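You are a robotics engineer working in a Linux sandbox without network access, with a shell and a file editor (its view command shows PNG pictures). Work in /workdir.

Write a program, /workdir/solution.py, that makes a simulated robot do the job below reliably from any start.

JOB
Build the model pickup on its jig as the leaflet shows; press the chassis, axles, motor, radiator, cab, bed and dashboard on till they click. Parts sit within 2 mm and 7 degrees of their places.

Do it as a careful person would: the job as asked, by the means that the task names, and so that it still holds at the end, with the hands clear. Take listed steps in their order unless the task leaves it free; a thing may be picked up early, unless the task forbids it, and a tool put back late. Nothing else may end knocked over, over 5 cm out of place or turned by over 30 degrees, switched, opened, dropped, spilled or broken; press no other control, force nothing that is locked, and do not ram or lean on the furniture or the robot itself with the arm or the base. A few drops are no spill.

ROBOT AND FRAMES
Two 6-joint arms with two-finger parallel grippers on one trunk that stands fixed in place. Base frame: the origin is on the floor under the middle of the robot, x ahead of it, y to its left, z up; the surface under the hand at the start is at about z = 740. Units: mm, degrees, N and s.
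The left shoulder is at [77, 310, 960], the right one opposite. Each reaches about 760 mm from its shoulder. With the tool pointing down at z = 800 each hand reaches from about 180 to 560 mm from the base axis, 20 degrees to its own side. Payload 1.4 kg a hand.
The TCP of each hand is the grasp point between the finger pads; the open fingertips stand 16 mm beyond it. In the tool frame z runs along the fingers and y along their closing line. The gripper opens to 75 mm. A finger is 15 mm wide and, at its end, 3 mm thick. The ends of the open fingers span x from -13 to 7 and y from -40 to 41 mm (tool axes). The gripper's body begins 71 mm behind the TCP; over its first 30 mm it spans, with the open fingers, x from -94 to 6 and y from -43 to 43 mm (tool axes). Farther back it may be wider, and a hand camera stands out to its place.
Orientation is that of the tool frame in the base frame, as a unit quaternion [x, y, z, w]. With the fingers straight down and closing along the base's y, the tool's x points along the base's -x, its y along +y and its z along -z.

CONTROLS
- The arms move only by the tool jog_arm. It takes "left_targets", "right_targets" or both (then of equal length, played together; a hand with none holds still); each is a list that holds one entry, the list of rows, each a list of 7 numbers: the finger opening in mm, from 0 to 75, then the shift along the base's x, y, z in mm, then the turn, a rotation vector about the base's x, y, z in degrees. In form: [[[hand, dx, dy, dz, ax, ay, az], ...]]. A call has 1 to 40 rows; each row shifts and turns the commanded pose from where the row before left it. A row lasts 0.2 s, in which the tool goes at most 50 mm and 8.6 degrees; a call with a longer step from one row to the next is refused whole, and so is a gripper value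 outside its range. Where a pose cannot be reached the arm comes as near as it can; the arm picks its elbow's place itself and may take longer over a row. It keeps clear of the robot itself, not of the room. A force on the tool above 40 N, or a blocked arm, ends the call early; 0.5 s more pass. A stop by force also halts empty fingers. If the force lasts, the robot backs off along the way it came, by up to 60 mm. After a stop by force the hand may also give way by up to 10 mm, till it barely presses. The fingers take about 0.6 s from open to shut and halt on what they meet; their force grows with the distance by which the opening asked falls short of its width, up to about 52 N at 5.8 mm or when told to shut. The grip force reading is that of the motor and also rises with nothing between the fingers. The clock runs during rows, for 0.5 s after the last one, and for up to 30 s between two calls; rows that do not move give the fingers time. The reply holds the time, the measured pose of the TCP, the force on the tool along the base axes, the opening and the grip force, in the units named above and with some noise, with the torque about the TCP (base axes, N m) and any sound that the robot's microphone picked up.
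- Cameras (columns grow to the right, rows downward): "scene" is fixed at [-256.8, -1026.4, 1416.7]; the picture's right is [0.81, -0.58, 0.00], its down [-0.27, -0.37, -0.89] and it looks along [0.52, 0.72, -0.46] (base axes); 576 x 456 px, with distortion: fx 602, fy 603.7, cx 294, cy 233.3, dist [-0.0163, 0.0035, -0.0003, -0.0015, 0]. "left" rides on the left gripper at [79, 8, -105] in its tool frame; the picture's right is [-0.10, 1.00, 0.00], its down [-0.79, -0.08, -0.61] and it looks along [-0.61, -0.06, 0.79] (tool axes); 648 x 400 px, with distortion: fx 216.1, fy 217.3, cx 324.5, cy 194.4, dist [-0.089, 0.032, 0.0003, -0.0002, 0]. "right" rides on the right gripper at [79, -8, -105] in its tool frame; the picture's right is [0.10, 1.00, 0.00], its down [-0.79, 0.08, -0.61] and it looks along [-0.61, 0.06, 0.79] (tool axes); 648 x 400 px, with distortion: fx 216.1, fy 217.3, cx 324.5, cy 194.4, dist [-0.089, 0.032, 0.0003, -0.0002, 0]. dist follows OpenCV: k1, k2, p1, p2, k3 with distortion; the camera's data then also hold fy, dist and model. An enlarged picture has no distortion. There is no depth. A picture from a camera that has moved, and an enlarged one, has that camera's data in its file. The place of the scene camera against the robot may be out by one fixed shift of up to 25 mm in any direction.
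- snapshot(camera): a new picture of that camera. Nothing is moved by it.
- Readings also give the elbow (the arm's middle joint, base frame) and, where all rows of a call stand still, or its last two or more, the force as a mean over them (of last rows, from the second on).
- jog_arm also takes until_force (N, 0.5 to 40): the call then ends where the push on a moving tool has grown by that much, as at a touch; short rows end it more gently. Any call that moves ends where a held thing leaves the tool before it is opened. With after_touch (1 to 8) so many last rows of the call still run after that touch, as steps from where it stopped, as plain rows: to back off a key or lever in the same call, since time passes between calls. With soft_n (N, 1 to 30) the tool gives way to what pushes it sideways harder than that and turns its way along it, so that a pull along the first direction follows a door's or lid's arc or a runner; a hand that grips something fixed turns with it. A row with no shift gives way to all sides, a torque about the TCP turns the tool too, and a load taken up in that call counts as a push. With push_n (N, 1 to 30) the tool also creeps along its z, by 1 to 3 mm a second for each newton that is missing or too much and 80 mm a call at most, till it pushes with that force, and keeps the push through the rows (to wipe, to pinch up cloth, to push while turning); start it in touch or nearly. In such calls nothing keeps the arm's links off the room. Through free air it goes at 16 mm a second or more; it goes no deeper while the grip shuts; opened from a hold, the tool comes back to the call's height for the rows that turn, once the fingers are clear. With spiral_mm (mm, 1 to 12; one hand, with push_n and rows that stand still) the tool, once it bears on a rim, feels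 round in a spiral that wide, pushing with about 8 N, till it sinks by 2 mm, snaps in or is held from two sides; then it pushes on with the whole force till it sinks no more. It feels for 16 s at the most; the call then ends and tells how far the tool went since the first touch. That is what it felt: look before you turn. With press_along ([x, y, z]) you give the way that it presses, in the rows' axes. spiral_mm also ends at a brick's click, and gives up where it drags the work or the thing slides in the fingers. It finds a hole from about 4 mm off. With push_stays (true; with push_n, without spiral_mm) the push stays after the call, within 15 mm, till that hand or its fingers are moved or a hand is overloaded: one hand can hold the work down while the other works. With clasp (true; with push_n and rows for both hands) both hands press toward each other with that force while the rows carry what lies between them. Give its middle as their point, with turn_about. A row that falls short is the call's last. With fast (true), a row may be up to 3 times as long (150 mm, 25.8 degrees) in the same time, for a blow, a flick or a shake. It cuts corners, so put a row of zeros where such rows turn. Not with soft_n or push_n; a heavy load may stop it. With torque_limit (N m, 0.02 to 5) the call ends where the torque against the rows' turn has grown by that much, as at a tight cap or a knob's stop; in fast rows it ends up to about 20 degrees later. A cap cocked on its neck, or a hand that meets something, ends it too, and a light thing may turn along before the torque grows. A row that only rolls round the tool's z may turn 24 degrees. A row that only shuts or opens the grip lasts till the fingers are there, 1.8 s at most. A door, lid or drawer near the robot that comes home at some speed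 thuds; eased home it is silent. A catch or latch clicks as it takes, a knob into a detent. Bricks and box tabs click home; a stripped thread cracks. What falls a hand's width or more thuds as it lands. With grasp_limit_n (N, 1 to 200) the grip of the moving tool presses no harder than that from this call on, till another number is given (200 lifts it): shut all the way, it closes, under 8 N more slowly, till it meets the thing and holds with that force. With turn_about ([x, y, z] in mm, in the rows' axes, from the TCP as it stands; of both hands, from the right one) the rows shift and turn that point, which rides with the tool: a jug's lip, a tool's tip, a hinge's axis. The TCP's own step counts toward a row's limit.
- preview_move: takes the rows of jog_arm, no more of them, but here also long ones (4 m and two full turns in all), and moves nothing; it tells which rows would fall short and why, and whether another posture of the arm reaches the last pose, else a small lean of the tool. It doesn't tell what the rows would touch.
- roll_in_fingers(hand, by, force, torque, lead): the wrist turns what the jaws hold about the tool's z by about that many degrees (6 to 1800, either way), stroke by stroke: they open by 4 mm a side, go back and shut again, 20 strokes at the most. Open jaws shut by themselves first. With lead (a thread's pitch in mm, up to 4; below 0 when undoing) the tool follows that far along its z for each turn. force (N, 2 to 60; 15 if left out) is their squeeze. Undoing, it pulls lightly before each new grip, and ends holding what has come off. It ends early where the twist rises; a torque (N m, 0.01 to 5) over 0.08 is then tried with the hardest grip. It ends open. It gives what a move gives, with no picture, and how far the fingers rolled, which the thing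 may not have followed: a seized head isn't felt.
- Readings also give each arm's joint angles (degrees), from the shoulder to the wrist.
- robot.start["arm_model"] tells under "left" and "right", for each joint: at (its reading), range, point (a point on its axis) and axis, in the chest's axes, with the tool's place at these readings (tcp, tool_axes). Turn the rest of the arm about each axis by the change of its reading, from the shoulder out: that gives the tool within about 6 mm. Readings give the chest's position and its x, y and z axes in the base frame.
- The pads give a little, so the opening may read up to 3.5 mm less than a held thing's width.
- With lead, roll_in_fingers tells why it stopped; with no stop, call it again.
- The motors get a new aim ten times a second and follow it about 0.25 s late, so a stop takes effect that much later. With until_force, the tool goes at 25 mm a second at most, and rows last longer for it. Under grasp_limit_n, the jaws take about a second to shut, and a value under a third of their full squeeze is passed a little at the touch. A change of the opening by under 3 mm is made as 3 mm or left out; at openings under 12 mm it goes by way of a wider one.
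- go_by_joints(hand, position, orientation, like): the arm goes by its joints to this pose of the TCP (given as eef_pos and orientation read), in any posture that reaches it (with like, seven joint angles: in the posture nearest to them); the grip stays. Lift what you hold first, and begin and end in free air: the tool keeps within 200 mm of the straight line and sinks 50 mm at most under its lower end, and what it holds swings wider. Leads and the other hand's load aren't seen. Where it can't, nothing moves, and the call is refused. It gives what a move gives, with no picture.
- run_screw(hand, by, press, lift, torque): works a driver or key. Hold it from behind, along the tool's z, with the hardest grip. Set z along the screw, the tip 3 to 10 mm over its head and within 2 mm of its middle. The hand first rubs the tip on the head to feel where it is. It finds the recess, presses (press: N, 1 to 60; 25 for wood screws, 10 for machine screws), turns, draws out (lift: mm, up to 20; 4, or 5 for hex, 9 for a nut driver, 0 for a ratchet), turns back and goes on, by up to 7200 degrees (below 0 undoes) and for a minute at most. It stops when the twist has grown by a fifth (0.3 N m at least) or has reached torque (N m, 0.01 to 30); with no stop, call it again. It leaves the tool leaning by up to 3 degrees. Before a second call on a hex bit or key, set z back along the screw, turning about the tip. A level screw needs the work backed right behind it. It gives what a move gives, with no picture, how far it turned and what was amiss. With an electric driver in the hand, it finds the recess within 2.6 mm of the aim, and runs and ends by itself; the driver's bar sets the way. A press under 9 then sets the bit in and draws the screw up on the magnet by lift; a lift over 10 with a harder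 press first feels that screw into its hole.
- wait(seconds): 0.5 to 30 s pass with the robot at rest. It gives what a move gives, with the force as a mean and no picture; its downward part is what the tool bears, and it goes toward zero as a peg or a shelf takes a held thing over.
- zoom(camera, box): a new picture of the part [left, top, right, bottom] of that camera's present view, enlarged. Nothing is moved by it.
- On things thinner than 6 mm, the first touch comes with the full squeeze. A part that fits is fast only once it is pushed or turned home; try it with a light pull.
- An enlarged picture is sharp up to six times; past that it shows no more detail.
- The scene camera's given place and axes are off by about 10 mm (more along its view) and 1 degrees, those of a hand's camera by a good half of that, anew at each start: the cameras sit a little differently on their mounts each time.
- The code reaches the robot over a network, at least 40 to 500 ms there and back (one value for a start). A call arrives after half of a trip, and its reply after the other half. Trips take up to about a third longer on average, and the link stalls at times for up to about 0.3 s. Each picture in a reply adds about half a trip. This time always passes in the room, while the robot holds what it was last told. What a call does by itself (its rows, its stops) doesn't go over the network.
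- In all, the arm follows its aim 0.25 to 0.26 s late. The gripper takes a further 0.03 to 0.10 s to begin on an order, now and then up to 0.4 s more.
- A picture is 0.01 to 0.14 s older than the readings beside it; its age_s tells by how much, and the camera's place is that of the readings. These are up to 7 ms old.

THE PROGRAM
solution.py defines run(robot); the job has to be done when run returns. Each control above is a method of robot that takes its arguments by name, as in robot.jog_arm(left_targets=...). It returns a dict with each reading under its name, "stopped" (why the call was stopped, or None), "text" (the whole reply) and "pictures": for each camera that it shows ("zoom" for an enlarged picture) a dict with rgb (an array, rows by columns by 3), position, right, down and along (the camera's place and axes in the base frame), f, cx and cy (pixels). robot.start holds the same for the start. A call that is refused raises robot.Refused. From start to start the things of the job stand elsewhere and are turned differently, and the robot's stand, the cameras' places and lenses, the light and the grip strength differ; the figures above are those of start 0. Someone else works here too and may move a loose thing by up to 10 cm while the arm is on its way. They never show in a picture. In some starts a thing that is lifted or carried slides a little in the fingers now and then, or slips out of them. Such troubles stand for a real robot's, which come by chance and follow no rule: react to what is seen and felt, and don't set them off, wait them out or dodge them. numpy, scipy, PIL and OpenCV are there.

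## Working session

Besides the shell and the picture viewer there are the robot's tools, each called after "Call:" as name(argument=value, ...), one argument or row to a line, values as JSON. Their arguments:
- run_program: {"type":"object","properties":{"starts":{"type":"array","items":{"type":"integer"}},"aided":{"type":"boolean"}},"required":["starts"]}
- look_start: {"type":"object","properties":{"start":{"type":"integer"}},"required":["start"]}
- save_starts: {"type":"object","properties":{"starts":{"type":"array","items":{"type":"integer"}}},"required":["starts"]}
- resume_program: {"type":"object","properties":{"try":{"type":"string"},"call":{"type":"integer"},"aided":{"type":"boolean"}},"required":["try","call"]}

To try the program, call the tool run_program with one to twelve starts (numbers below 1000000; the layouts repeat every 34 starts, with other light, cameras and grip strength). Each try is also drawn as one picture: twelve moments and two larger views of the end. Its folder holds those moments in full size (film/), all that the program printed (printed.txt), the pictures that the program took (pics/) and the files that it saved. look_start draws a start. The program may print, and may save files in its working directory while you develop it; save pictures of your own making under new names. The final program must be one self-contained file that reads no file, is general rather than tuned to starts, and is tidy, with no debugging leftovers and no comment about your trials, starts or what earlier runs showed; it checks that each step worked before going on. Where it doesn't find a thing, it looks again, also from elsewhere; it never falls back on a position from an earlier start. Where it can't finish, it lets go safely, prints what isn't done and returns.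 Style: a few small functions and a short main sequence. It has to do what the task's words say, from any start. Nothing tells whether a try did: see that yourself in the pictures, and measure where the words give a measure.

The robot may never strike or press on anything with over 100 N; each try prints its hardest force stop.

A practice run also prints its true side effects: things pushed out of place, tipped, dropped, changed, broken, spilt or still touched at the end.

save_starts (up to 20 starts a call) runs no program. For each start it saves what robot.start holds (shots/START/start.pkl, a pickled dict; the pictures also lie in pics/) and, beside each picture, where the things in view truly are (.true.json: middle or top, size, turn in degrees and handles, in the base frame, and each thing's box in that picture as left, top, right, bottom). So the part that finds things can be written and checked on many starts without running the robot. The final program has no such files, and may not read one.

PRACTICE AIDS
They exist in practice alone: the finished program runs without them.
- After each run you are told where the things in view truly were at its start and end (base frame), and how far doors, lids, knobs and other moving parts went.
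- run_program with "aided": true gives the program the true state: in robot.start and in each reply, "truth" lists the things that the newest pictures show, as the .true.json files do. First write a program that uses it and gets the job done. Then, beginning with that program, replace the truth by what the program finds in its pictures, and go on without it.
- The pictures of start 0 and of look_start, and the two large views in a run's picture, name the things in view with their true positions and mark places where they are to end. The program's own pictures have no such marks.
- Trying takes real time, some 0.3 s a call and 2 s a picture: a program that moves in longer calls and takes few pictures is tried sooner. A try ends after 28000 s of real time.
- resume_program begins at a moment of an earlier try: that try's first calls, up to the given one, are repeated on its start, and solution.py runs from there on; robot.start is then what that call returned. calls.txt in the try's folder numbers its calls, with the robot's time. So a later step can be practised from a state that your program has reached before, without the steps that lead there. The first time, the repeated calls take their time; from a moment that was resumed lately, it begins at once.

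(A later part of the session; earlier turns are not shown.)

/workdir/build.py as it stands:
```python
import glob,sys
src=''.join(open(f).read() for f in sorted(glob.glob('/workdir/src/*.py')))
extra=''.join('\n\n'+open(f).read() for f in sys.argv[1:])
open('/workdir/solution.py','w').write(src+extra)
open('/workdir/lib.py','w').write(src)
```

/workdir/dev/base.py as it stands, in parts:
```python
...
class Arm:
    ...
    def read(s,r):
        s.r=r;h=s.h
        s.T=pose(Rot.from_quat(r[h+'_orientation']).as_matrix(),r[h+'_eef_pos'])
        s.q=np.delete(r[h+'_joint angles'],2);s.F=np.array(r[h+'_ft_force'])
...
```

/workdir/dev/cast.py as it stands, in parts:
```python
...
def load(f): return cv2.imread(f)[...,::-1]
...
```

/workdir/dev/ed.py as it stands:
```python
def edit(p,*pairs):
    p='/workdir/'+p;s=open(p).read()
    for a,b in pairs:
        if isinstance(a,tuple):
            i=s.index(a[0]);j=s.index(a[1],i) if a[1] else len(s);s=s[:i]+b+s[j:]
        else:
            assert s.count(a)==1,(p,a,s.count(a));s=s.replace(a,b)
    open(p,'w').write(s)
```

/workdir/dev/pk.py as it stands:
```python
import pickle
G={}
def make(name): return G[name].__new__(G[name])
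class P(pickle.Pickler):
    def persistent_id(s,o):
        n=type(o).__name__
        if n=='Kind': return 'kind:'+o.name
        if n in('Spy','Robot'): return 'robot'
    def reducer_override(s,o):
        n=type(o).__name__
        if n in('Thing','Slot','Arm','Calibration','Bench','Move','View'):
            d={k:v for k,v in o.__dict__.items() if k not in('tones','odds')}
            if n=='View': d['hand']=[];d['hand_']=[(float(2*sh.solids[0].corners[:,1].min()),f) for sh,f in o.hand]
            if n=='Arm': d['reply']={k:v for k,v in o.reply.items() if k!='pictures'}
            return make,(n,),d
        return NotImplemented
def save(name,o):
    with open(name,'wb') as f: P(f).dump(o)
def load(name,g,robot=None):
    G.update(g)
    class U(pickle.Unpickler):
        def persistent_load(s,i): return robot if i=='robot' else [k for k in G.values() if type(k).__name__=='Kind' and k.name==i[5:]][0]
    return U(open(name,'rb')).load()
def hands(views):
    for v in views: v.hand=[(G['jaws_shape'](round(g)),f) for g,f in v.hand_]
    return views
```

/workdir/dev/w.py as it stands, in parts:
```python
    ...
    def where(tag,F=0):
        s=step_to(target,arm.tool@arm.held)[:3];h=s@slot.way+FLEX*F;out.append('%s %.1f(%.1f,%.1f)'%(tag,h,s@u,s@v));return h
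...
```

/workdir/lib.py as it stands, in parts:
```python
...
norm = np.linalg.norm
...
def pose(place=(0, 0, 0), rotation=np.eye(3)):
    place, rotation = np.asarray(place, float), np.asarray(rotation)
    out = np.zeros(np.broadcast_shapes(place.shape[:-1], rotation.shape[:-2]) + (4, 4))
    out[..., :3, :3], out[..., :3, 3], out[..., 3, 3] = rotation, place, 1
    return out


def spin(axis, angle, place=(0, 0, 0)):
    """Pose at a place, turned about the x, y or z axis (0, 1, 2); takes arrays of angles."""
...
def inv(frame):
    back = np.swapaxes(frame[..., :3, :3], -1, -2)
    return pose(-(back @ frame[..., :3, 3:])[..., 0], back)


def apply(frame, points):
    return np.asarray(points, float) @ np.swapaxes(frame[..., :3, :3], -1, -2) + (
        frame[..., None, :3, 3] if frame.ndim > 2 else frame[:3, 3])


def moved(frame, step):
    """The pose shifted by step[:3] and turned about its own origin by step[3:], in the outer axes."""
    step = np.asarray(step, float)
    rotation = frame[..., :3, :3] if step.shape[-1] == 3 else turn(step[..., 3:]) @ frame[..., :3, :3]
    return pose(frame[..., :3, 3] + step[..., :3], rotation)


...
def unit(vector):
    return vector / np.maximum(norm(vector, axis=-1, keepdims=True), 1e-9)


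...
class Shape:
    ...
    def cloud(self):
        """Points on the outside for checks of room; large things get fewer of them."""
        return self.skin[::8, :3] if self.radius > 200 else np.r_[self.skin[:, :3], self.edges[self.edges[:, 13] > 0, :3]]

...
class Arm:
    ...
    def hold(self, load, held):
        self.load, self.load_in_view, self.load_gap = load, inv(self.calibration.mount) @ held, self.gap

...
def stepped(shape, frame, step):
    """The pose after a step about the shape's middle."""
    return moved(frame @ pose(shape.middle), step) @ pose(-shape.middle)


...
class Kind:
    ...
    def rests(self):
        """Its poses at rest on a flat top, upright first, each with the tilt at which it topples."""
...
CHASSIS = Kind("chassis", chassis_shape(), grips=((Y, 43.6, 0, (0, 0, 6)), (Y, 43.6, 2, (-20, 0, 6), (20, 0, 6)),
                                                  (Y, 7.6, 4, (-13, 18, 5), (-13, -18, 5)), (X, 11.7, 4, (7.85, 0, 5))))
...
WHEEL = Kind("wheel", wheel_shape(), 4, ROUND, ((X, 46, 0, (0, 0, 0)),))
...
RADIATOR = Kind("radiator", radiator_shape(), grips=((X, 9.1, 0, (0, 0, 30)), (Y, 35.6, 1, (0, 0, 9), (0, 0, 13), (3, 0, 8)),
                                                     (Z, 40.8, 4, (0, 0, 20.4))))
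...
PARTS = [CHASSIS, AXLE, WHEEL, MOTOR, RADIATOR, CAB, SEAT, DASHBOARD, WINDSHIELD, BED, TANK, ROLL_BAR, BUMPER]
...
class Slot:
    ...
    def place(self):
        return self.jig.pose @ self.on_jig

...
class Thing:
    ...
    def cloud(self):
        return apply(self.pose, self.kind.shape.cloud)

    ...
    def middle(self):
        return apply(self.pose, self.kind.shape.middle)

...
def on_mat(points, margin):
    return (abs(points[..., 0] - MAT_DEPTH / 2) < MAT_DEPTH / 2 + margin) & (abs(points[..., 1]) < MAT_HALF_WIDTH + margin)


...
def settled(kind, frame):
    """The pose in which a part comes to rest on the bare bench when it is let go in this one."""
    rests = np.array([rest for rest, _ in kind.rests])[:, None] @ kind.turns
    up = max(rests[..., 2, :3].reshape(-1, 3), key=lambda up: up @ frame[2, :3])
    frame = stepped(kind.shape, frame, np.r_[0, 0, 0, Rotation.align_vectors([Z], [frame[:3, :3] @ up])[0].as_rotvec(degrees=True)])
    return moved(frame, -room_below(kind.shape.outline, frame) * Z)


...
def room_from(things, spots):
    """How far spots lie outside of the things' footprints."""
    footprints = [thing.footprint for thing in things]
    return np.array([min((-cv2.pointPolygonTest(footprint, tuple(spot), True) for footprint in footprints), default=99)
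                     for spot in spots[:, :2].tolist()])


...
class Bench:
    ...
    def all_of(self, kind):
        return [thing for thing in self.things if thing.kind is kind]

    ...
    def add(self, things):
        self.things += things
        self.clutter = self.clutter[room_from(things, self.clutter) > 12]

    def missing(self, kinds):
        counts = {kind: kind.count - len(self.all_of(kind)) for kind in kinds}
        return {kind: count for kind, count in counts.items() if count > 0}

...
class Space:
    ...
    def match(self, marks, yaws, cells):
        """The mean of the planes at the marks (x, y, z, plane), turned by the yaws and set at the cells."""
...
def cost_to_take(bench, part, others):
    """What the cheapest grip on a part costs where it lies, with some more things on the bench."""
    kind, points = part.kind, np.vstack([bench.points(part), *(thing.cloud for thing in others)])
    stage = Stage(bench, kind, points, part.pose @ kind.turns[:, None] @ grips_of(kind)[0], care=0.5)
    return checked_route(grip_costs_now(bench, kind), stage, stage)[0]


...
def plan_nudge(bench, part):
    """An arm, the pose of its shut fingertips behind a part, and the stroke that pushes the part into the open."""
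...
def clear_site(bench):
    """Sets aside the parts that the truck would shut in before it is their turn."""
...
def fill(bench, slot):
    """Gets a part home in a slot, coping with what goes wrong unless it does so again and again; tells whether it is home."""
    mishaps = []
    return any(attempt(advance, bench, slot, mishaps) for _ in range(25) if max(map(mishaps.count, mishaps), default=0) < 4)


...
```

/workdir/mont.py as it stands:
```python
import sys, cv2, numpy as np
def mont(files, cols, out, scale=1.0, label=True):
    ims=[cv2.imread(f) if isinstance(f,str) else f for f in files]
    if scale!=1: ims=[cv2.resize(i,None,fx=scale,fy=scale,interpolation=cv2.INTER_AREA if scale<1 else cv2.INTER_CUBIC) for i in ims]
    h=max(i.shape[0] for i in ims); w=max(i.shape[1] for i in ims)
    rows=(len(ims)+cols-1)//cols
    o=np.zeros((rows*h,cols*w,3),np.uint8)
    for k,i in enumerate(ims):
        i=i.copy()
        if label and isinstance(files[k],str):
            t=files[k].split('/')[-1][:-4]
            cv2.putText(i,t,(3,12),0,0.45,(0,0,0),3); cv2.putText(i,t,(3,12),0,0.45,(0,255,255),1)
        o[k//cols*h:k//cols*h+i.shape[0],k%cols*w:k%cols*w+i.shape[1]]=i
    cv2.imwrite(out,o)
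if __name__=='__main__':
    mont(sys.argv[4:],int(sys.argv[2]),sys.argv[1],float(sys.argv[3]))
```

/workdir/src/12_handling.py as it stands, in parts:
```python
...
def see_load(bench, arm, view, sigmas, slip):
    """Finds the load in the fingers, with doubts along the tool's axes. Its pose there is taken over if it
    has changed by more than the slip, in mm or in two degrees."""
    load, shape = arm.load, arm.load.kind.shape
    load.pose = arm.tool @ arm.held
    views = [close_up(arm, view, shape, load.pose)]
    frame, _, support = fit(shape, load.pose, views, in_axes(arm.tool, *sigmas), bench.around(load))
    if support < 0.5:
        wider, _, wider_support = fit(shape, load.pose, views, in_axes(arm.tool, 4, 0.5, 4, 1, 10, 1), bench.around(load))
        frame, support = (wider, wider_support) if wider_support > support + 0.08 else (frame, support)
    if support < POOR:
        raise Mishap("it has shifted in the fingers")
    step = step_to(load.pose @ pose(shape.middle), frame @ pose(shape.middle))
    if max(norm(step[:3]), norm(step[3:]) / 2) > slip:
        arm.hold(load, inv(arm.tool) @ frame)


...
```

Call:
resume_program(
  try="059_start28",
  call=1354,
)

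```text
start 28: the program ran to its end; ended at 2040 s after 123 calls; force stops 0; side effects: none; picture: runs/060_start28/film.png
truly, at the start (base frame, mm): chrome truck bumper middle [670.0, 279.0, 752.0], turned -73.0 degrees; whitewall wheel middle [434.0, 211.0, 773.0], turned -90.0 degrees; whitewall wheel middle [480.0, 211.0, 773.0], turned -90.0 degrees; chrome truck bumper middle [322.0, 161.0, 754.0], turned -74.0 degrees; whitewall wheel middle [526.0, 211.0, 773.0], turned -90.0 degrees; whitewall wheel middle [572.0, 211.0, 773.0], turned -90.0 degrees; tan bucket seat middle [595.0, -129.0, 763.0], turned -7.0 degrees; tan bucket seat middle [302.0, -308.0, 763.0], turned 29.0 degrees; chrome windshield middle [423.0, -282.0, 761.0], turned -167.0 degrees; chrome roll bar middle [289.0, -376.0, 769.0], turned -167.0 degrees; white fuel tank middle [297.0, -445.0, 760.0], turned 177.0 degrees; black chassis middle [357.0, -54.0, 754.0], turned -105.0 degrees; gray axle middle [562.0, 60.0, 751.0], turned 124.0 degrees; gray axle middle [543.0, 137.0, 751.0], turned -90.0 degrees; yellow truck motor middle [433.0, 105.0, 765.0], turned -90.0 degrees; chrome radiator shell middle [348.0, 105.0, 766.0], turned -90.0 degrees
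truly, at the end (base frame, mm): chrome truck bumper middle [503.0, -208.0, 796.0], turned 90.0 degrees; whitewall wheel middle [462.0, -178.0, 793.0], turned -90.0 degrees; whitewall wheel middle [460.0, 8.0, 793.0], turned -90.0 degrees; chrome truck bumper middle [503.0, 29.0, 796.0], turned -90.0 degrees; whitewall wheel middle [546.0, -178.0, 793.0], turned 90.0 degrees; tan bucket seat middle [517.0, -119.0, 815.0], turned -90.0 degrees; tan bucket seat middle [490.0, -119.0, 815.0], turned -90.0 degrees; chrome windshield middle [503.0, -79.0, 842.0], turned -90.0 degrees; chrome roll bar middle [503.0, -151.0, 828.0], turned 90.0 degrees; white fuel tank middle [503.0, -180.0, 818.0], turned 90.0 degrees; black chassis middle [503.0, -90.0, 786.0], turned -90.0 degrees; gray axle middle [504.0, -178.0, 793.0], turned -90.0 degrees; gray axle middle [503.0, 8.0, 793.0], turned -90.0 degrees; yellow truck motor middle [503.0, -43.0, 807.0], turned -89.0 degrees; chrome radiator shell middle [503.0, -9.0, 809.0], turned -89.0 degrees; red truck cab middle [503.0, -103.0, 805.0], turned -90.0 degrees
False
```

```bash
cd /workdir && cut -c1-200 runs/060_start28/log.txt | grep -v "straight\|creep" | head -30; ls runs/059_start26/s0186.pkl; echo '{"bad":4,"state":"059_start26/s0186.pkl","last":1,"final":false}' > dev/arg.json
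```

```text
STEP 17 bumper call 1354 clock 0 real 0
    fit 149 see_truck q0.71 [-0.1  0.2  0.   0.  -0.   0.1] at slot [-0.3  0.2] 
    fit 150 height_in q0.75 [-0.2  0.3  0.5 -0.2  0.1 -0.6] 
STEP 18 bumper call 1357 clock 0 real 3
  inspect 151 bumper True q0.65 [382.4 368.3   5.6] up0.95 ASKEW [ 0.  -0.6  0.7 -1.2 -0.9  0.3] 2 views 10s UNSURE
  plan bumper NONE 8.9s
  aside bumper NONE
  SKEWED bumper left w14.7 28/34>-92/34 [75.  0.]
    fit 152 grasp q0.57 [-0.3  0.6  0.   0.4 -0.1 -0.3] 
    picked 1387 gap 13.9 held [ 2.4  0.   0.8 -0.  -0.1  0. ]
    fit 153 see_load q0.22 [ 0.1 -1.   2.6  0.4 -0.  -0. ] 
  inspect 154 bumper True q0.72 [81.2 -2.1  8.3] up1.00  [ 1.8 -1.9  0.1 -0.1  0.2 13. ] 2 views 9s 
  inspect 155 bumper True q0.69 [81.1 -2.2  8.3] up1.00  [ 0.1  0.  -0.   0.3 -0.8  0.1] 2 views 6s 
  plan bumper right w66.0 o[9, 9] -1/1>-90/0 last m47,22 2.2s
    fit 156 grasp q0.64 [ 0.2  0.2 -0.  -0.1  0.2  0.1] 
    fit 157 see_load q0.69 [-0.1  0.5 -0.1  0.   0.1  0.2] 
    picked 1435 gap 65.0 held [ 0.3  0.5 -1.6 -0.   0.3 -0.2]
    fit 158 see_load q0.69 [ 0.1 -0.2 -1.5 -3.5 -0.2 -0.2] 
    fit 159 see_truck q0.69 [ 0.2 -0.4 -0.   0.  -0.  -0.2] at slot [-0.2 -0.4] 
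      1440 enter rows 6 dt 3.1 aim [ 4.9 40.9 82.7 52.2 86.7 95. ] lead [-0.14  0.01  0.43 -0.08 -0.33 -0.37] off [2.3 0.3 1.7] F [ 0.4 -0.3  1. ]
    fit 160 see_load q0.69 [ 0.  -0.  -0.2  0.6 -0.  -0.1] 
    fit 161 see_truck q0.72 [ 0.1 -0.2 -0.   0.  -0.  -0.1] at slot [-0.1 -0.2] 
    push push_home 1460 F0:5.1/1(-0.6,-0.4) F5:-0.6/4(-0.9,-1.7) F10:-1.6/12(-0.5,-2.1) F0:-0.4/1(-0.3,-0.6) eased -0.4
    fit 162 push_home q0.59 [-0.2 -0.2  0.1  0.5  0.2  0. ] 
    fit 163 see_truck q0.72 [-0.  -0.1 -0.   0.  -0.  -0. ] at slot [-0.1 -0.1] 
    fit 164 height_in q0.60 [-0.1  0.2 -0.7  0.4 -0.3 -0.1] 
END call 1477 clock 2039 real 107 cpu 28 MB 689
runs/059_start26/s0186.pkl
```

Call:
resume_program(
  try="059_start26",
  call=186,
)

```text
start 26: the program ran to its end; ended at 825 s after 368 calls; force stops 0; side effects: none; picture: runs/061_start26/film.png
truly, at the start (base frame, mm): chrome truck bumper middle [275.0, 22.0, 750.0], turned 8.0 degrees; whitewall wheel middle [434.0, 261.0, 773.0], turned -90.0 degrees; whitewall wheel middle [480.0, 261.0, 773.0], turned -90.0 degrees; chrome truck bumper middle [297.0, 141.0, 754.0], turned -174.0 degrees; whitewall wheel middle [526.0, 261.0, 773.0], turned -90.0 degrees; whitewall wheel middle [572.0, 261.0, 773.0], turned -90.0 degrees; tan bucket seat middle [411.0, -283.0, 763.0], turned -112.0 degrees; tan bucket seat middle [427.0, -21.0, 763.0], turned -175.0 degrees; chrome windshield middle [305.0, -235.0, 761.0], turned 128.0 degrees; chrome roll bar middle [442.0, -377.0, 769.0], turned -154.0 degrees; white fuel tank middle [363.0, -392.0, 760.0], turned -15.0 degrees; black chassis middle [373.0, -40.0, 754.0], turned -90.0 degrees; gray axle middle [351.0, 221.0, 751.0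], turned 11.0 degrees; gray axle middle [596.0, -1.0, 751.0], turned -2.0 degrees; yellow truck motor middle [445.0, 127.0, 765.0], turned 70.0 degrees; chrome radiator shell middle [318.0, 60.0, 753.0], turned 170.0 degrees
truly, at the end (base frame, mm): chrome truck bumper middle [275.0, 22.0, 750.0], turned 8.0 degrees; whitewall wheel middle [434.0, 261.0, 773.0], turned -90.0 degrees; whitewall wheel middle [480.0, 261.0, 773.0], turned -90.0 degrees; chrome truck bumper middle [297.0, 141.0, 754.0], turned -174.0 degrees; whitewall wheel middle [526.0, 261.0, 773.0], turned -90.0 degrees; whitewall wheel middle [572.0, 261.0, 773.0], turned -90.0 degrees; tan bucket seat middle [411.0, -283.0, 763.0], turned -112.0 degrees; tan bucket seat middle [427.0, -21.0, 763.0], turned -175.0 degrees; chrome windshield middle [305.0, -235.0, 761.0], turned 128.0 degrees; chrome roll bar middle [442.0, -377.0, 769.0], turned -154.0 degrees; white fuel tank middle [363.0, -392.0, 760.0], turned -15.0 degrees; black chassis middle [503.0, -40.0, 786.0], turned -90.0 degrees; gray axle middle [503.0, 58.0, 793.0], turned 90.0 degrees; gray axle middle [379.0, -175.0, 751.0], turned 15.0 degrees; yellow truck motor middle [445.0, 127.0, 765.0], turned 70.0 degrees; chrome radiator shell middle [318.0, 60.0, 753.0], turned 170.0 degrees
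axle: it does not go onto its pegs
dev stop
```

```bash
cd /workdir && cut -c1-200 runs/061_start26/log.txt | grep -v "straight\|^      [0-9]" | head -90
```

```text
STEP 1 axle call 186 clock 0 real 0
  inspect 6 axle True q0.68 [308.2  39.1   4.8] up1.00  [-0.1 -0.5 -0.1 -0.   1.2  0.2] 2 views 13s 
  plan axle NONE 5.4s
  plan axle NONE 3.7s
  plan axle NONE 3.8s
  plan axle NONE 3.6s
  aside axle NONE
  SKEWED axle left w11.8 -78/41>-78/41 [  90. -135.]
    fit 7 grasp q0.62 [ 0.4 -0.3  0.  -0.2  0.1  0.2] 
    creep grasp 1 [-1.6  0.4 -0.2] True
    creep grasp 2 [-0.1  0.8  1.7] True
    creep grasp 3 [ 0.5 -0.9  0.3] True
    picked 220 gap 11.2 held [ 1.   0.  -0.6 -0.   0.1 -0. ]
    fit 8 see_load q0.16 [-0.1 -0.4  2.   2.   0.5  0.3] 
    creep set_down 1 [0.4 0.4 0.9] True
  inspect 9 axle True q0.74 [  91.1 -134.6    5.3] up1.00  [ 1.2 -1.   0.4 -0.3  2.1 17.1] 2 views 7s 
  inspect 10 axle True q0.72 [ 63.3 261.3   4.9] up1.00  [-0.4 -0.2 -0.1 -0.9  2.5  0.4] 2 views 9s 
  plan axle left w11.8 o[14, 5] -79/10>0/10 last m48,21 0.6s
    fit 11 grasp q0.69 [ 0.4 -0.1  0.1 -0.1  0.   0.1] 
    creep grasp 1 [-1.3  0.8 -0.4] True
    creep grasp 1 [ 1.1 -0.4 -0.2] True
    creep grasp 1 [-0.4  0.6  0.8] True
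    fit 12 see_load q0.63 [ 0.6 -0.2  0.3  0.1 -0.1 -0.2] 
    picked 275 gap 11.2 held [-1.3  0.5 -0.2 -0.1  0.1  0.2]
    fit 13 see_load q0.64 [-1.1  0.   1.1  0.1  1.2 -0.1] 
    fit 14 see_truck q0.72 [-0.2  0.2 -0.  -0.  -0.   0.1] at slot [-0.4  0.2] 
    creep enter 1 [ 0.3  0.2 -0.3] True
    creep enter 4 [ 0.2 -0.2  1.4] True
    push push_on 291 F0:7.4/2(0.4,-0.3) F7:7.0/9(-0.2,-0.3) F7:7.0/10(-0.1,-0.3) F7:6.9/9(-0.4,-0.4) F0:8.4/0(-0.7,0.6) eased 8.4
    fit 15 see_load q0.58 [-0.7 -0.   0.7  0.   0.5  0.1] 
    fit 16 see_truck q0.72 [-0.2  0.1 -0.   0.  -0.   0.1] at slot [-0.3  0.1] 
    creep enter 5 [ 0.1  0.1 -0.4] True
    creep enter 2 [-0.3 -0.2  0.6] True
    push push_on 309 F0:8.0/2(-0.3,-0.2) F7:7.7/10(-0.7,-0.5) F7:7.7/10(-0.8,-0.6) F7:7.6/9(-0.8,-0.8) F0:8.8/0(-0.7,-0.5) eased 8.8
    fit 17 see_load q0.59 [ 0.2  0.1 -0.2  0.   0.1  0.1] 
    fit 18 see_truck q0.72 [-0.1  0.   0.   0.  -0.   0. ] at slot [-0.1  0. ] 
    creep enter 2 [ 0.  -0.2 -1.4] True
    creep enter 4 [ 0.  -0.   0.2] True
    push push_on 326 F0:7.9/2(0.2,-0.1) F7:7.4/8(-0.5,-0.3) F7:7.5/9(-0.3,-0.5) F7:7.3/9(-0.5,-0.4) F0:8.4/-0(-1.9,1.1) eased 8.4
    fit 19 see_load q0.64 [ 0.1 -0.   0.   0.   0.3  0. ] 
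    fit 20 see_truck q0.72 [-0.1  0.  -0.  -0.  -0.   0. ] at slot [-0.1  0. ] 
    creep enter 1 [ 0.1  0.7 -0.3] True
    creep enter 6 [-0.2 -0.3 -0.2] True
    push push_on 344 F0:7.5/3(-0.1,-0.3) F7:7.1/9(-0.8,0.2) F7:7.0/10(-1.0,-0.4) F7:7.1/9(-1.0,-0.7) F0:8.0/1(-1.1,-0.1) eased 8.0
    fit 21 see_load q0.59 [ 0.2  0.  -0.2  0.  -0.1  0. ] 
    fit 22 see_truck q0.73 [-0. -0.  0.  0. -0.  0.] at slot [-0.1 -0. ] 
    creep enter 2 [-0.4 -0.9  1.1] True
    creep enter 4 [-0.  -0.1 -0.2] True
    push push_on 361 F0:7.4/4(-0.0,-0.3) F7:7.2/9(-0.9,-0.8) F7:7.4/9(-0.6,-0.8) F7:7.1/9(-0.8,-0.8) F0:8.5/-1(-1.7,-0.1) eased 8.5
    fit 23 see_load q0.60 [-0.1 -0.   0.1  0.   0.2  0. ] 
    fit 24 see_truck q0.73 [-0. -0. -0.  0. -0.  0.] at slot [-0.1 -0. ] 
    creep enter 1 [ 0.3  0.3 -0.3] True
    creep enter 6 [-0.1  0.4  0.3] True
    push push_on 379 F0:8.0/3(0.1,0.4) F7:7.5/9(-0.2,-0.1) F7:7.5/9(-0.3,-0.2) F7:7.4/10(-0.2,-0.2) F0:8.5/1(-1.2,1.3) eased 8.5
    fit 25 see_load q0.60 [ 0.1  0.  -0.1  0.   0.1  0. ] 
    fit 26 see_truck q0.71 [-0.  0. -0.  0. -0. -0.] at slot [-0.  0.] 
    creep enter 1 [0.3 0.3 0.5] True
    creep enter 3 [-0.1 -0.2  0.1] True
    push push_on 394 F0:7.4/2(0.5,-0.7) F7:7.2/9(-0.9,-1.5) F7:7.2/9(-1.1,-1.9) F7:7.1/10(-0.2,-0.6) F0:9.0/0(0.4,1.7) eased 9.0
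    fit 27 see_load q0.60 [ 0.  -0.  -0.1  0.   0.1 -0. ] 
    fit 28 see_truck q0.72 [ 0.1 -0.   0.  -0.  -0.   0. ] at slot [-0. -0.] 
    creep enter 1 [ 0.8 -0.4  1.4] True
    creep enter 2 [ 0.5 -0.   0.2] True
    push push_on 408 F0:7.8/4(0.6,0.0) F7:7.6/7(-0.3,-0.2) F7:7.8/9(0.1,-0.0) F7:7.7/9(-0.2,-0.5) F0:9.1/-1(-1.5,0.4) eased 9.1
    fit 29 see_load q0.60 [ 0.1 -0.6 -0.5 -0.1 -0.  -0. ] 
    creep set_down 3 [-0.  -0.8  0.6] True
  MISHAP 424 it does not go onto its pegs ['carry', 'mount']
    fit 30 find_truck q0.74 [ 0.1  0.2  0.  -0.  -0.   0. ] 
    fit 31 find_truck q0.74 [ 0.4  0.3  0.  -0.  -0.   0.9] 
    fit 32 find_truck q0.60 [ 0.4  1.   0.  -0.  -0.   0.9] 
    fit 33 find_truck q0.50 [ 0.3  2.6 -0.  -0.  -0.   0.9] 
    fit 34 find_truck q0.49 [ 0.3  1.1  0.  -0.  -0.   1. ] 
    fit 35 find_truck q0.49 [-1.5  2.4  0.  -0.  -0.  -0.6] 
    fit 36 find_truck q0.46 [-1.5 -0.8  0.  -0.  -0.  -0.6] 
    fit 37 find_truck q0.77 [-0.5  0.   0.1 -0.  -0.   0. ] 
    likeliest 4 q0.67 (46,283,4) up1.00 | q0.67 (46,283,4) up1.00 | q0.65 (46,283,4) up-1.00 | q0.65 (46,283,4) up-1.00
  inspect 38 axle True q0.67 [ 46.1 283.6   4.8] up1.00  [ 0.2 -1.1 -0.1 -0.4  1.3 -0.1] 4 views 18s 
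  plan axle left w11.8 o[14, 5] -79/10>0/10 last m41,25 0.8s
    fit 39 grasp q0.67 [ 0.4 -0.1  0.1 -0.1  0.   0. ] 
    creep grasp 2 [1.2 0.1 1.2] True
    creep grasp 1 [-0.4  0.7 -0.4] True
    creep grasp 1 [-0.  -0.4 -0.1] True
    fit 40 see_load q0.61 [ 0.2  0.1 -0.   0.1 -0.4 -0.4] 
    picked 536 gap 11.2 held [-0.1  0.3 -0.8 -0.3  0.1  0.5]
    fit 41 see_load q0.64 [-0.4  0.   0.2  0.   0.4  0.1] 
    fit 42 see_truck q0.70 [ 0.4 -0.1 -0.  -0.  -0.  -0. ] at slot [ 0.4 -0.1] 
    creep enter 3 [-0.3 -0.6 -0.3] True
    creep enter 2 [0.2 0.2 0.2] True
    push push_home 552 F0:5.6/1(0.6,0.4) F7:1.4/6(-0.7,0.6) F10:1.2/11(-1.1,0.2) F15:-0.2/15*(-1.5,-1.0) F0:0.6/-2*(-0.3,-0.3) eased 0.6
END call 554 clock 825 real 311 cpu 44 MB 409
```

```bash
cd /workdir/runs/061_start26/o && python ../../../mont.py /tmp/m.png 2 1 012_*_0.jpg 040_*_0.jpg 013_*_0.jpg 041_*_0.jpg 019_*_0.jpg 020_*_0.jpg
```

```text
(no output)
```

View /tmp/m.png

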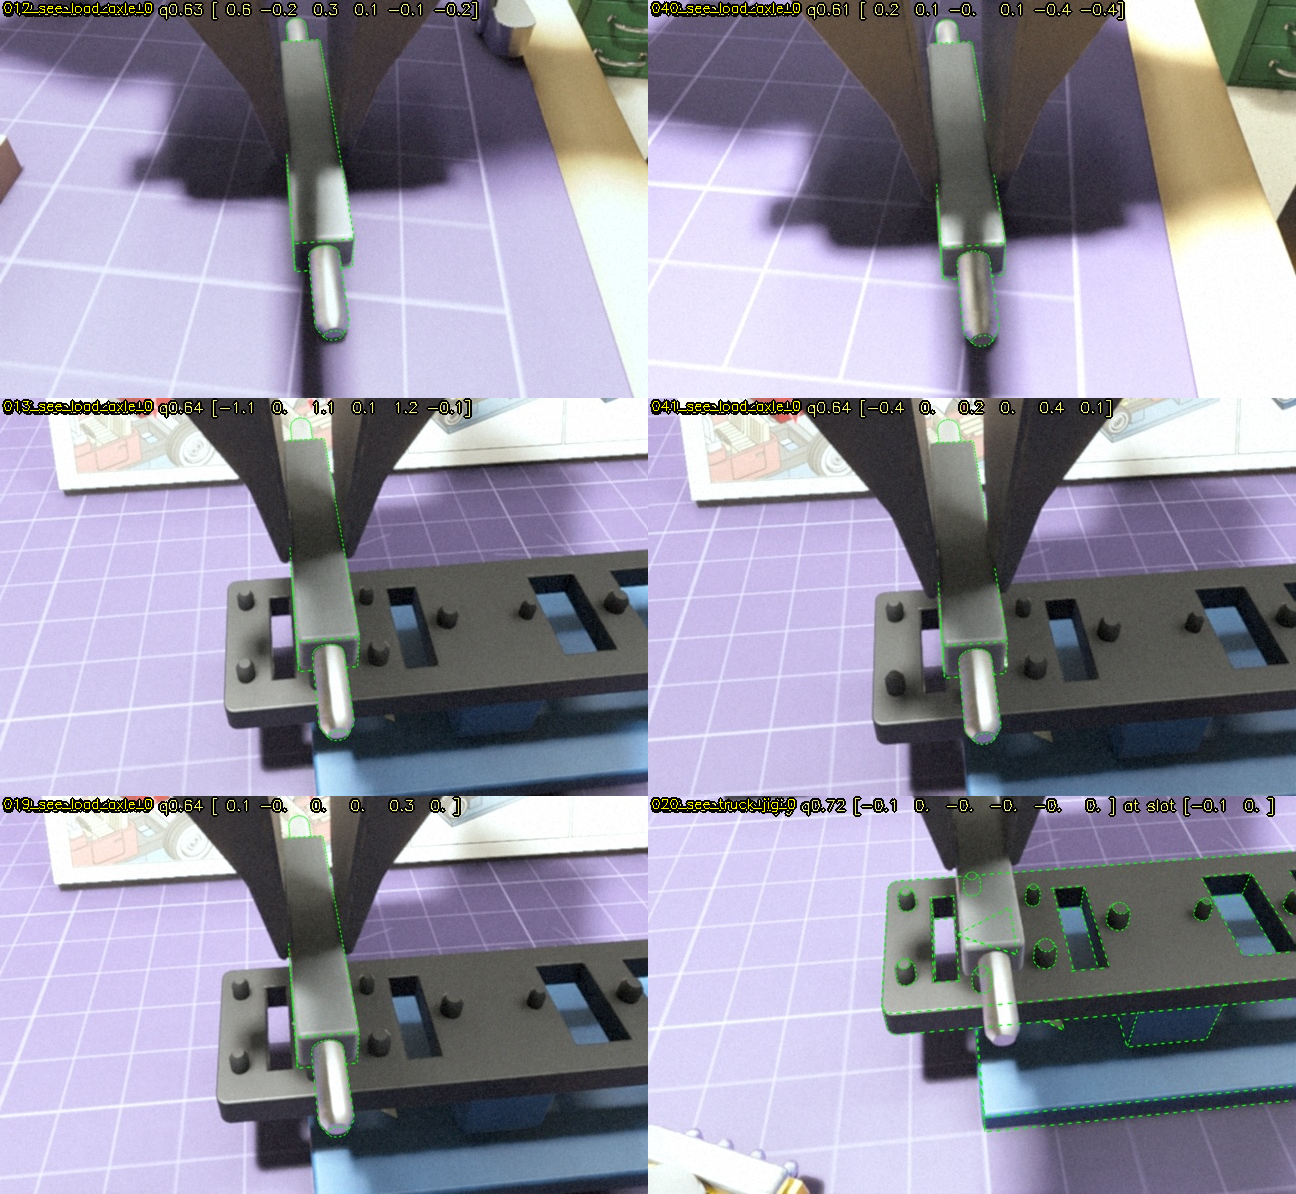

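```bash
cd /workdir && export OMP_NUM_THREADS=1 OPENBLAS_NUM_THREADS=1 && sed -n '67,122p' src/07_kinds.py | cut -c1-180 | grep -n "Slot\|slot\|depth" | head -30; cat > dev/slips.py <<'E'
import sys,glob,re;sys.path.insert(0,'/workdir/dev')
from pw import *
for run in sorted(glob.glob('/workdir/runs/05[129]_*')):
    L=open(run+'/log.txt').read().splitlines();out=[]
    for i,l in enumerate(L):
        m=re.match(r'\s+fit (\d+) see_load q(\S+) \[(.*)\]',l)
        if not m or not any('picked' in x for x in L[i-2:i]): continue
        d=np.array(m[3].split(),float)
        if max(norm(d[:3]),norm(d[3:])/2)<1.3: continue
        f=glob.glob(run+'/o/%03d_*.pkl'%int(m[1]))[0];V,(fr,),(g,sp,ar)=pk.load(f,vars(lib));ray=unit(fr[:3,3]-V[0].camera[:3,3])
        n=0
        for x in L[i+1:]:
            if 'push push_on' in x: n+=1
            if 'push push_home' in x or 'set_down' in x or 'STEP' in x: break
        out.append('%s r%.1f p%.1f a%.0f%s'%(f.split('load_')[1][:4],d[:3]@ray,norm(np.cross(d[:3],ray)),norm(d[3:]),' mat' if 'set_down' in x and not n else ' x%d'%n))
    print(run[-11:],'; '.join(out))
E
python dev/slips.py
```

```text
4:class Slot:
5:    """A part's place on the jig. It slides in along an axis by the depth; at the spot a finger can press it home."""
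12:    depth: float = 6
42:    """The slots on the jig, in the leaflet's order."""
45:    return [Slot(jig, *step) for step in (
051_start69 seat r2.1 p1.0 a4 x0
051_start70 radi r3.3 p1.5 a1 mat; seat r0.5 p0.7 a4 x0; seat r1.2 p1.6 a6 x0; seat r1.1 p0.5 a3 mat; dash r2.9 p2.7 a3 x0; roll r-2.3 p1.1 a2 x0; roll r-1.3 p0.2 a1 x0; bump r0.5 p0.1 a3 x0
051_start77 dash r1.4 p0.1 a1 x0; wind r2.1 p0.2 a1 x0
051_start82 dash r1.8 p0.2 a2 mat; dash r1.8 p0.4 a5 x4; wind r1.9 p0.3 a1 x0; bump r1.6 p0.2 a1 mat
051_start83 radi r-1.5 p0.3 a1 x2; bump r1.7 p0.4 a0 mat; bump r-0.3 p0.1 a3 x0
051_start84 chas r1.9 p0.2 a4 mat; bump r0.1 p0.0 a3 x0
052_start20 
052_start21 
052_start22 seat r1.4 p0.0 a4 mat; dash r2.0 p0.1 a1 x2; bump r-0.3 p0.1 a3 x0
052_start23 
052_start24 radi r2.1 p3.1 a5 mat; seat r0.1 p0.2 a3 mat; dash r1.6 p0.4 a2 x0; wind r1.4 p0.0 a0 x0
052_start25 
059_start26 
059_start27 dash r1.5 p0.3 a1 x0
059_start28 radi r-2.0 p0.2 a1 x0; dash r1.7 p0.3 a3 x0
059_start29 radi r4.0 p2.7 a6 mat; dash r1.5 p0.3 a1 x0; wind r1.3 p0.1 a0 x0; bump r1.3 p0.3 a0 x0; bump r1.4 p1.0 a3 x0
059_start30 dash r1.6 p0.5 a3 mat; radi r1.6 p0.0 a0 mat; dash r1.9 p0.1 a3 x0
059_start31 radi r-2.6 p0.1 a1 x1; dash r1.3 p0.6 a4 x0; bump r-1.5 p0.4 a0 x0
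```

```bash
cd /workdir && cat > /tmp/e.py <<'E'
import sys;sys.path.insert(0,'/workdir/dev')
from ed import edit
edit('src/12_handling.py',
('''    has changed by more than the slip, in mm or in two degrees."""''','''    has changed by more than the slip, in mm or in two degrees. A shift along the line of sight alone is not to be trusted."""'''),
('''    if max(norm(step[:3]), norm(step[3:]) / 2) > slip:
        arm.hold(load, inv(arm.tool) @ frame)
''','''    sight = unit(load.middle - view.camera[:3, 3])
    if norm(np.cross(step[:3], sight)) < 0.8:
        step[:3] -= sight * (step[:3] @ sight)
    if max(norm(step[:3]), norm(step[3:]) / 2) > slip:
        arm.hold(load, inv(arm.tool) @ stepped(shape, load.pose, step))
'''))
E
python /tmp/e.py && python build.py dev/h.py && echo '{"bad":6}' > dev/arg.json && export OMP_NUM_THREADS=1 OPENBLAS_NUM_THREADS=1 && cat > /tmp/g.py <<'E'
import sys,glob;sys.path.insert(0,'/workdir/dev')
from pw import *
for run in sorted(glob.glob('/workdir/runs/05[129]_*')):
    views,b,was=pk.load(run+'/stock001.pkl',vars(lib));T=[t for t in b.things]
    L=[t for t in T if t.loose and t.kind is not WHEEL]
    g=sorted((round(room_from([o for o in T if o is not t],t.cloud[::3]).min()),t.kind.name[:4]) for t in L)
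    c=b.clutter[b.clutter[:,2]>20];gc=sorted((round(cKDTree(c[:,:2]).query(t.cloud[:,:2])[0].min()),t.kind.name[:4]) for t in L)
    print(run[-11:],b.arms[0].calibration.base[:2,3].round(),g[:4:1],gc[:2],'xmin',round(min(t.middle[0] for t in L)))
    pk.save(run+'/bench.pkl',b)
E
python /tmp/g.py
```

```text
051_start69 [-278.   42.] [(13, 'chas'), (13, 'dash'), (14, 'cab'), (14, 'wind')] [(25, 'bump'), (31, 'bed')] xmin 5
051_start70 [-315.   -9.] [(3, 'radi'), (18, 'axle'), (18, 'chas'), (23, 'axle')] [(18, 'tank'), (44, 'wind')] xmin -16
051_start77 [-170.   92.] [(16, 'bed'), (16, 'wind'), (22, 'axle'), (23, 'radi')] [(97, 'tank'), (99, 'bed')] xmin 12
051_start82 [-165.  -60.] [(16, 'seat'), (21, 'axle'), (21, 'bump'), (21, 'radi')] [(12, 'bed'), (98, 'bump')] xmin 9
051_start83 [-162.  -10.] [(15, 'seat'), (18, 'bump'), (18, 'chas'), (18, 'dash')] [(27, 'bump'), (52, 'tank')] xmin 8
051_start84 [-168.  -16.] [(7, 'radi'), (19, 'bump'), (22, 'bump'), (24, 'cab')] [(46, 'bed'), (92, 'roll')] xmin 3Traceback (most recent call last):
  File "/tmp/g.py", line 4, in <module>
    views,b,was=pk.load(run+'/stock001.pkl',vars(lib));T=[t for t in b.things]
                ~~~~~~~^^^^^^^^^^^^^^^^^^^^^^^^^^^^^^^
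  File "/workdir/dev/pk.py", line 23, in load
    return U(open(name,'rb')).load()
             ~~~~^^^^^^^^^^^
FileNotFoundError: [Errno 2] No such file or directory: '/workdir/runs/052_start20/stock001.pkl'
```

```bash
cd /workdir && export OMP_NUM_THREADS=1 OPENBLAS_NUM_THREADS=1 && cat > dev/sim.py <<'E'
"""offline: random layouts, ideal execution; reports where the planner is stuck. usage: sim.py first count"""
import sys,glob,re,io,contextlib;sys.path.insert(0,'/workdir/dev')
from pw import *
POOL={}
for f in sorted(glob.glob('/workdir/runs/0[3-5]*_start*/log.txt')):
    for l in open(f):
        if 'stock 1 ' in l and 'missing []' in l:
            for m in re.findall(r'([a-z ]+?) q\d+ \((-?\d+),(-?\d+)',l.split('clutter')[1]): POOL.setdefault(m[0].strip(),set()).add((int(m[1])//4*4,int(m[2])//4*4))
            break
BASES=[sorted(glob.glob(r+'/s[0-9]*.pkl'))[0] for r in sorted(glob.glob('/workdir/runs/05[129]_*')) if glob.glob(r+'/s[0-9]*.pkl')]
def drop(kind,frame):
    P=kind.shape.cloud[::2];P=np.r_[P,kind.shape.corners];best=None;t=np.zeros(2)
    def h(t):
        F=stepped(kind.shape,frame,np.r_[0,0,0,t,0]);Q=apply(F,P);F=moved(F,-(Q[:,2]-np.where(on_mat(Q,0),0,-6)).min()*Z);return apply(F,kind.weight_middle)[2],F
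    best=h(t)
    for s in(1.5,1.5,.5):
        for _ in range(15):
            c=min(((h(t+s*np.array(d)),d) for d in[(np.cos(a),np.sin(a)) for a in np.arange(16)*np.pi/8]),key=lambda c:c[0][0])
            if c[0][0]>best[0]-1e-3: break
            best,t=c[0],t+s*np.array(c[1])
    return best[1]
def layout(seed):
    rng=np.random.default_rng(seed);f=BASES[seed%len(BASES)];b,slots,_,_=pk.load(f,vars(lib));b.slots=slots;b.suspects=[];b.failed_moves=[]
    loose=[t for t in b.things if t.loose and t.kind is not WHEEL];b.things=[t for t in b.things if t not in loose];tree=cKDTree(b.clutter[b.clutter[:,2]>15][:,:2])
    for t in sorted(loose,key=lambda t:-t.kind.shape.radius):
        pool=sorted(POOL[t.kind.name]);rest=t.kind.rests[0][0] if t.kind is not RADIATOR else min((r for r,_ in t.kind.rests),key=lambda r:r[2,0])
        for k in range(3000):
            p=np.array(pool[rng.integers(len(pool))])+rng.normal(size=2)*(15+k/20)
            t.pose=spin(2,rng.uniform(0,360) if t.kind is not CHASSIS or rng.random()<.4 else rng.normal(90,15),(*p,0))@rest;c=t.cloud[::4]
            if max(-22,b.arms[0].calibration.base[0,3]+172)<p[0]<390 and abs(p[1])<390 and room_from(b.things,c).min()>14 and tree.query(c[:,:2])[0].min()>20 and min(room_from([t],o.cloud[::9]).min() for o in b.things)>0: break
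        if not on_mat(t.cloud,0).all(): t.pose=drop(t.kind,t.pose)
        b.things.append(t)
    return b,f
NOTE=[]
def carry(b,m,slot=None):
    if slot: slot.part=m.part;m.part.pose=slot.place;m.part.built_in=True
    else: m.part.pose=settled(m.part.kind,m.target);NOTE.append(m.part.kind.name[:4]+('~' if m.skewed else '>'))
def nudge(b,part):
    a,T,s=plan_nudge(b,part);part.pose=moved(part.pose,.8*s);NOTE.append(part.kind.name[:4]+'!nudge')
def locate(b,kind,near): return min((t for t in b.all_of(kind) if not t.built_in),key=lambda t:norm(t.middle-near))
lib.carry,lib.nudge,lib.locate,lib.inspect,lib.is_home=carry,nudge,locate,lambda *a:True,lambda *a:True
def sim(seed):
    b,f=layout(seed);t=time.time();NOTE.clear();clear_site(b);NOTE.append('|')
    for slot in b.slots:
        part=locate(b,slot.kind,slot.place[:3,3])
        if slot.kind is WHEEL and seed%6 or slot.kind is not WHEEL and cost_to_take(b,part,[])<7 and seed%6: slot.part=part;part.pose=slot.place;part.built_in=True;continue
        pk.save('/tmp/sim_%d.pkl'%seed,(b,b.slots,0,0));at=part.middle.round();n=len(NOTE)
        with contextlib.redirect_stdout(io.StringIO()) as o: ok=fill(b,slot)
        if not ok or len(NOTE)-n>4: pk.save('/workdir/runs/sim/%d.pkl'%seed,pk.load('/tmp/sim_%d.pkl'%seed,vars(lib)));NOTE.append('%s %s at %s: %s'%('LONG' if ok else 'STUCK',slot.kind.name,at,o.getvalue().split('\n')[0]))
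        if not ok: break
    print(seed,f.split('/')[-2],'%.0fs'%(time.time()-t),' '.join(NOTE),flush=True)
if __name__=='__main__':
    for seed in range(int(sys.argv[1]),int(sys.argv[1])+int(sys.argv[2])): sim(seed)
E
mkdir -p runs/sim; (timeout 540 python dev/sim.py 1 100 > /tmp/sim1.txt 2>&1 &) ; timeout 540 python dev/sim.py 101 100 > /tmp/sim2.txt 2>&1; cat /tmp/sim1.txt /tmp/sim2.txt | cut -c1-220
```

```text
Traceback (most recent call last):
  File "/workdir/dev/sim.py", line 53, in <module>
    for seed in range(int(sys.argv[1]),int(sys.argv[1])+int(sys.argv[2])): sim(seed)
                                                                           ~~~^^^^^^
  File "/workdir/dev/sim.py", line 45, in sim
    part=locate(b,slot.kind,slot.place[:3,3])
  File "/workdir/dev/sim.py", line 40, in locate
    def locate(b,kind,near): return min((t for t in b.all_of(kind) if not t.built_in),key=lambda t:norm(t.middle-near))
                                    ~~~^^^^^^^^^^^^^^^^^^^^^^^^^^^^^^^^^^^^^^^^^^^^^^^^^^^^^^^^^^^^^^^^^^^^^^^^^^^^^^^^
ValueError: min() iterable argument is empty
101 059_start31 30s cab> |
102 051_start69 50s | radi> radi> bump>
Traceback (most recent call last):
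  File "/workdir/dev/sim.py", line 53, in <module>
    for seed in range(int(sys.argv[1]),int(sys.argv[1])+int(sys.argv[2])): sim(seed)
                                                                           ~~~^^^^^^
  File "/workdir/dev/sim.py", line 45, in sim
    part=locate(b,slot.kind,slot.place[:3,3])
  File "/workdir/dev/sim.py", line 40, in locate
    def locate(b,kind,near): return min((t for t in b.all_of(kind) if not t.built_in),key=lambda t:norm(t.middle-near))
                                    ~~~^^^^^^^^^^^^^^^^^^^^^^^^^^^^^^^^^^^^^^^^^^^^^^^^^^^^^^^^^^^^^^^^^^^^^^^^^^^^^^^^
ValueError: min() iterable argument is empty
```

```bash
cd /workdir && export OMP_NUM_THREADS=1 OPENBLAS_NUM_THREADS=1 && pkill -f dev/sim.py; python - <<'E'
import sys;sys.path.insert(0,'/workdir/dev')
from ed import edit
edit('dev/sim.py',("    loose=[t for t in b.things if t.loose and t.kind is not WHEEL];","    b.things+=[Thing(k,pose()) for k,n in b.missing(PARTS).items() for _ in range(n)];assert not any(s.part for s in slots),f\n    loose=[t for t in b.things if t.loose and t.kind is not WHEEL];"),
("def sim(seed):\n","def sim(seed):\n  try: sim_(seed)\n  except Exception as e: import traceback;print(seed,'ERROR',traceback.format_exc()[-300:].replace('\\n',' '),flush=True)\ndef sim_(seed):\n"))
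E
(timeout 560 python dev/sim.py 1 100 > /tmp/sim1.txt 2>&1 &) ; timeout 560 python dev/sim.py 103 100 > /tmp/sim2.txt 2>&1; cat /tmp/sim1.txt /tmp/sim2.txt | cut -c1-220
```

```text
1 051_start70 20s axle> |
2 051_start77 13s cab> |
3 051_start82 30s seat> | radi> radi>
4 051_start83 23s dash> seat> |
5 051_start84 40s cab> seat> | axle>
6 052_start21 58s | radi> radi>
7 052_start22 9s radi> |
8 052_start23 17s cab> radi> |
9 052_start24 8s |
10 052_start25 7s axle> |
11 059_start26 16s seat> | moto>
12 059_start27 72s moto> | whee> radi> seat> bump>
13 059_start28 11s seat> |
14 059_start29 29s wind> | axle!nudge axle~
15 059_start30 36s moto> | axle~ radi>
16 059_start31 12s seat> |
17 051_start69 12s moto> seat> |
18 051_start70 87s seat> | radi> radi> seat> bump> bump>
19 051_start77 34s seat> | radi> radi>
103 051_start70 27s cab> radi> |
104 051_start77 23s | bump>
105 051_start82 12s axle> |
106 051_start83 13s dash> moto> |
107 051_start84 13s cab> wind> |
108 052_start21 139s axle> cab> | seat> radi> radi> seat> dash> bump>
109 052_start22 5s |
110 052_start23 8s cab> moto> |
111 052_start24 25s | radi> radi>
112 052_start25 29s cab> wind> | axle~
113 059_start26 22s radi> | axle~
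114 059_start27 73s seat> | whee> moto> radi> seat>
115 059_start28 9s axle> |
116 059_start29 16s moto> seat> seat> |
117 059_start30 16s bump> seat> seat> |
118 059_start31 10s seat> |
119 051_start69 14s cab> |
120 051_start70 91s seat> | radi> cab> seat> bed> bump>
```

```bash
cd /workdir && export OMP_NUM_THREADS=1 OPENBLAS_NUM_THREADS=1 && pkill -f dev/sim.py; (timeout 1500 python dev/sim.py 200 100 > /tmp/sim1.txt 2>&1 &) ; (timeout 1500 python dev/sim.py 300 100 > /tmp/sim2.txt 2>&1 &); cat build.py; cat > dev/unused.py <<'E'
import ast,re,collections,glob
s=''.join(open(f).read() for f in sorted(glob.glob('/workdir/src/*.py')));t=ast.parse(s)
use=collections.Counter()
for n in ast.walk(t):
    if isinstance(n,ast.Name) and isinstance(n.ctx,ast.Load): use[n.id]+=1
    if isinstance(n,ast.Attribute) and isinstance(n.ctx,ast.Load): use[n.attr]+=1
for n in ast.walk(t):
    if isinstance(n,(ast.FunctionDef,ast.ClassDef)) and not use[n.name] and n.name not in('run','__init__'): print('unused def',n.name)
    if isinstance(n,ast.Attribute) and isinstance(n.ctx,ast.Store) and not use[n.attr]: print('unused attr',n.attr)
    if isinstance(n,ast.Name) and isinstance(n.ctx,ast.Store) and not use[n.id] and n.id!='_': print('unused name',n.id)
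    if isinstance(n,ast.alias) and not use[n.asname or n.name]: print('unused import',n.name)
    if isinstance(n,ast.FunctionDef):
        loc={m.id for m in ast.walk(n) if isinstance(m,ast.Name) and isinstance(m.ctx,ast.Load)}
        for a in n.args.args:
            if a.arg not in loc and a.arg!='self': print('unused arg',n.name,a.arg)
        for m in ast.walk(n):
            if isinstance(m,ast.Name) and isinstance(m.ctx,ast.Store) and m.id not in loc and m.id!='_': print('unused local',n.name,m.id)
L=s.splitlines();print(len(L),'lines; longest',sorted(map(len,L))[-5:],'>140:',sum(len(l)>140 for l in L))
print(sorted(((n.end_lineno-n.lineno+1,n.name) for n in ast.walk(t) if isinstance(n,ast.FunctionDef)),reverse=True)[:12])
E
python dev/unused.py; sed -n 1,40p src/01_geometry.py
```

```text
import glob,sys
src=''.join(open(f).read() for f in sorted(glob.glob('/workdir/src/*.py')))
extra=''.join('\n\n'+open(f).read() for f in sys.argv[1:])
open('/workdir/solution.py','w').write(src+extra)
open('/workdir/lib.py','w').write(src)
2750 lines; longest [146, 148, 148, 150, 150] >140: 15
[(31, 'tumbled_guesses'), (27, 'look'), (27, 'edge_profiles'), (25, 'check'), (25, 'camera_from_grid'), (23, 'grasp'), (21, 'inspect'), (21, 'go_and_look'), (21, 'get_bearings'), (21, 'find_things'), (20, 'search_edges'), (20, 'plan_nudge')]
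"""Builds the model pickup on its jig.

The world frame is that of the cutting mat: the origin lies in the middle of its near edge, x points
away from the robot, y to the left, z up from its top. The mat's grid tells where a hand's camera
truly is, and shape models of the parts, fitted to the edges in the pictures, tell where the parts are.
Lengths are in mm, angles in degrees.
"""
import itertools
from dataclasses import dataclass, field, replace
from functools import cached_property, lru_cache

import cv2
import numpy as np
from scipy import ndimage
from scipy.optimize import milp
from scipy.spatial import ConvexHull, cKDTree
from scipy.spatial.transform import Rotation

cv2.setNumThreads(1)
norm = np.linalg.norm
X, Y, Z = np.eye(3)


# ---------------------------------------------------------------- poses

def turn(vector):
    """Rotation matrix of a rotation vector."""
    return Rotation.from_rotvec(np.radians(vector).reshape(-1, 3)).as_matrix().reshape(*np.shape(vector), 3)


def turn_of(matrix):
    """Rotation vector of a rotation matrix or of a pose."""
    return np.degrees(Rotation.from_matrix(matrix[..., :3, :3]).as_rotvec())


def pose(place=(0, 0, 0), rotation=np.eye(3)):
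    place, rotation = np.asarray(place, float), np.asarray(rotation)
    out = np.zeros(np.broadcast_shapes(place.shape[:-1], rotation.shape[:-2]) + (4, 4))
    out[..., :3, :3], out[..., :3, 3], out[..., 3, 3] = rotation, place, 1
    return out
```

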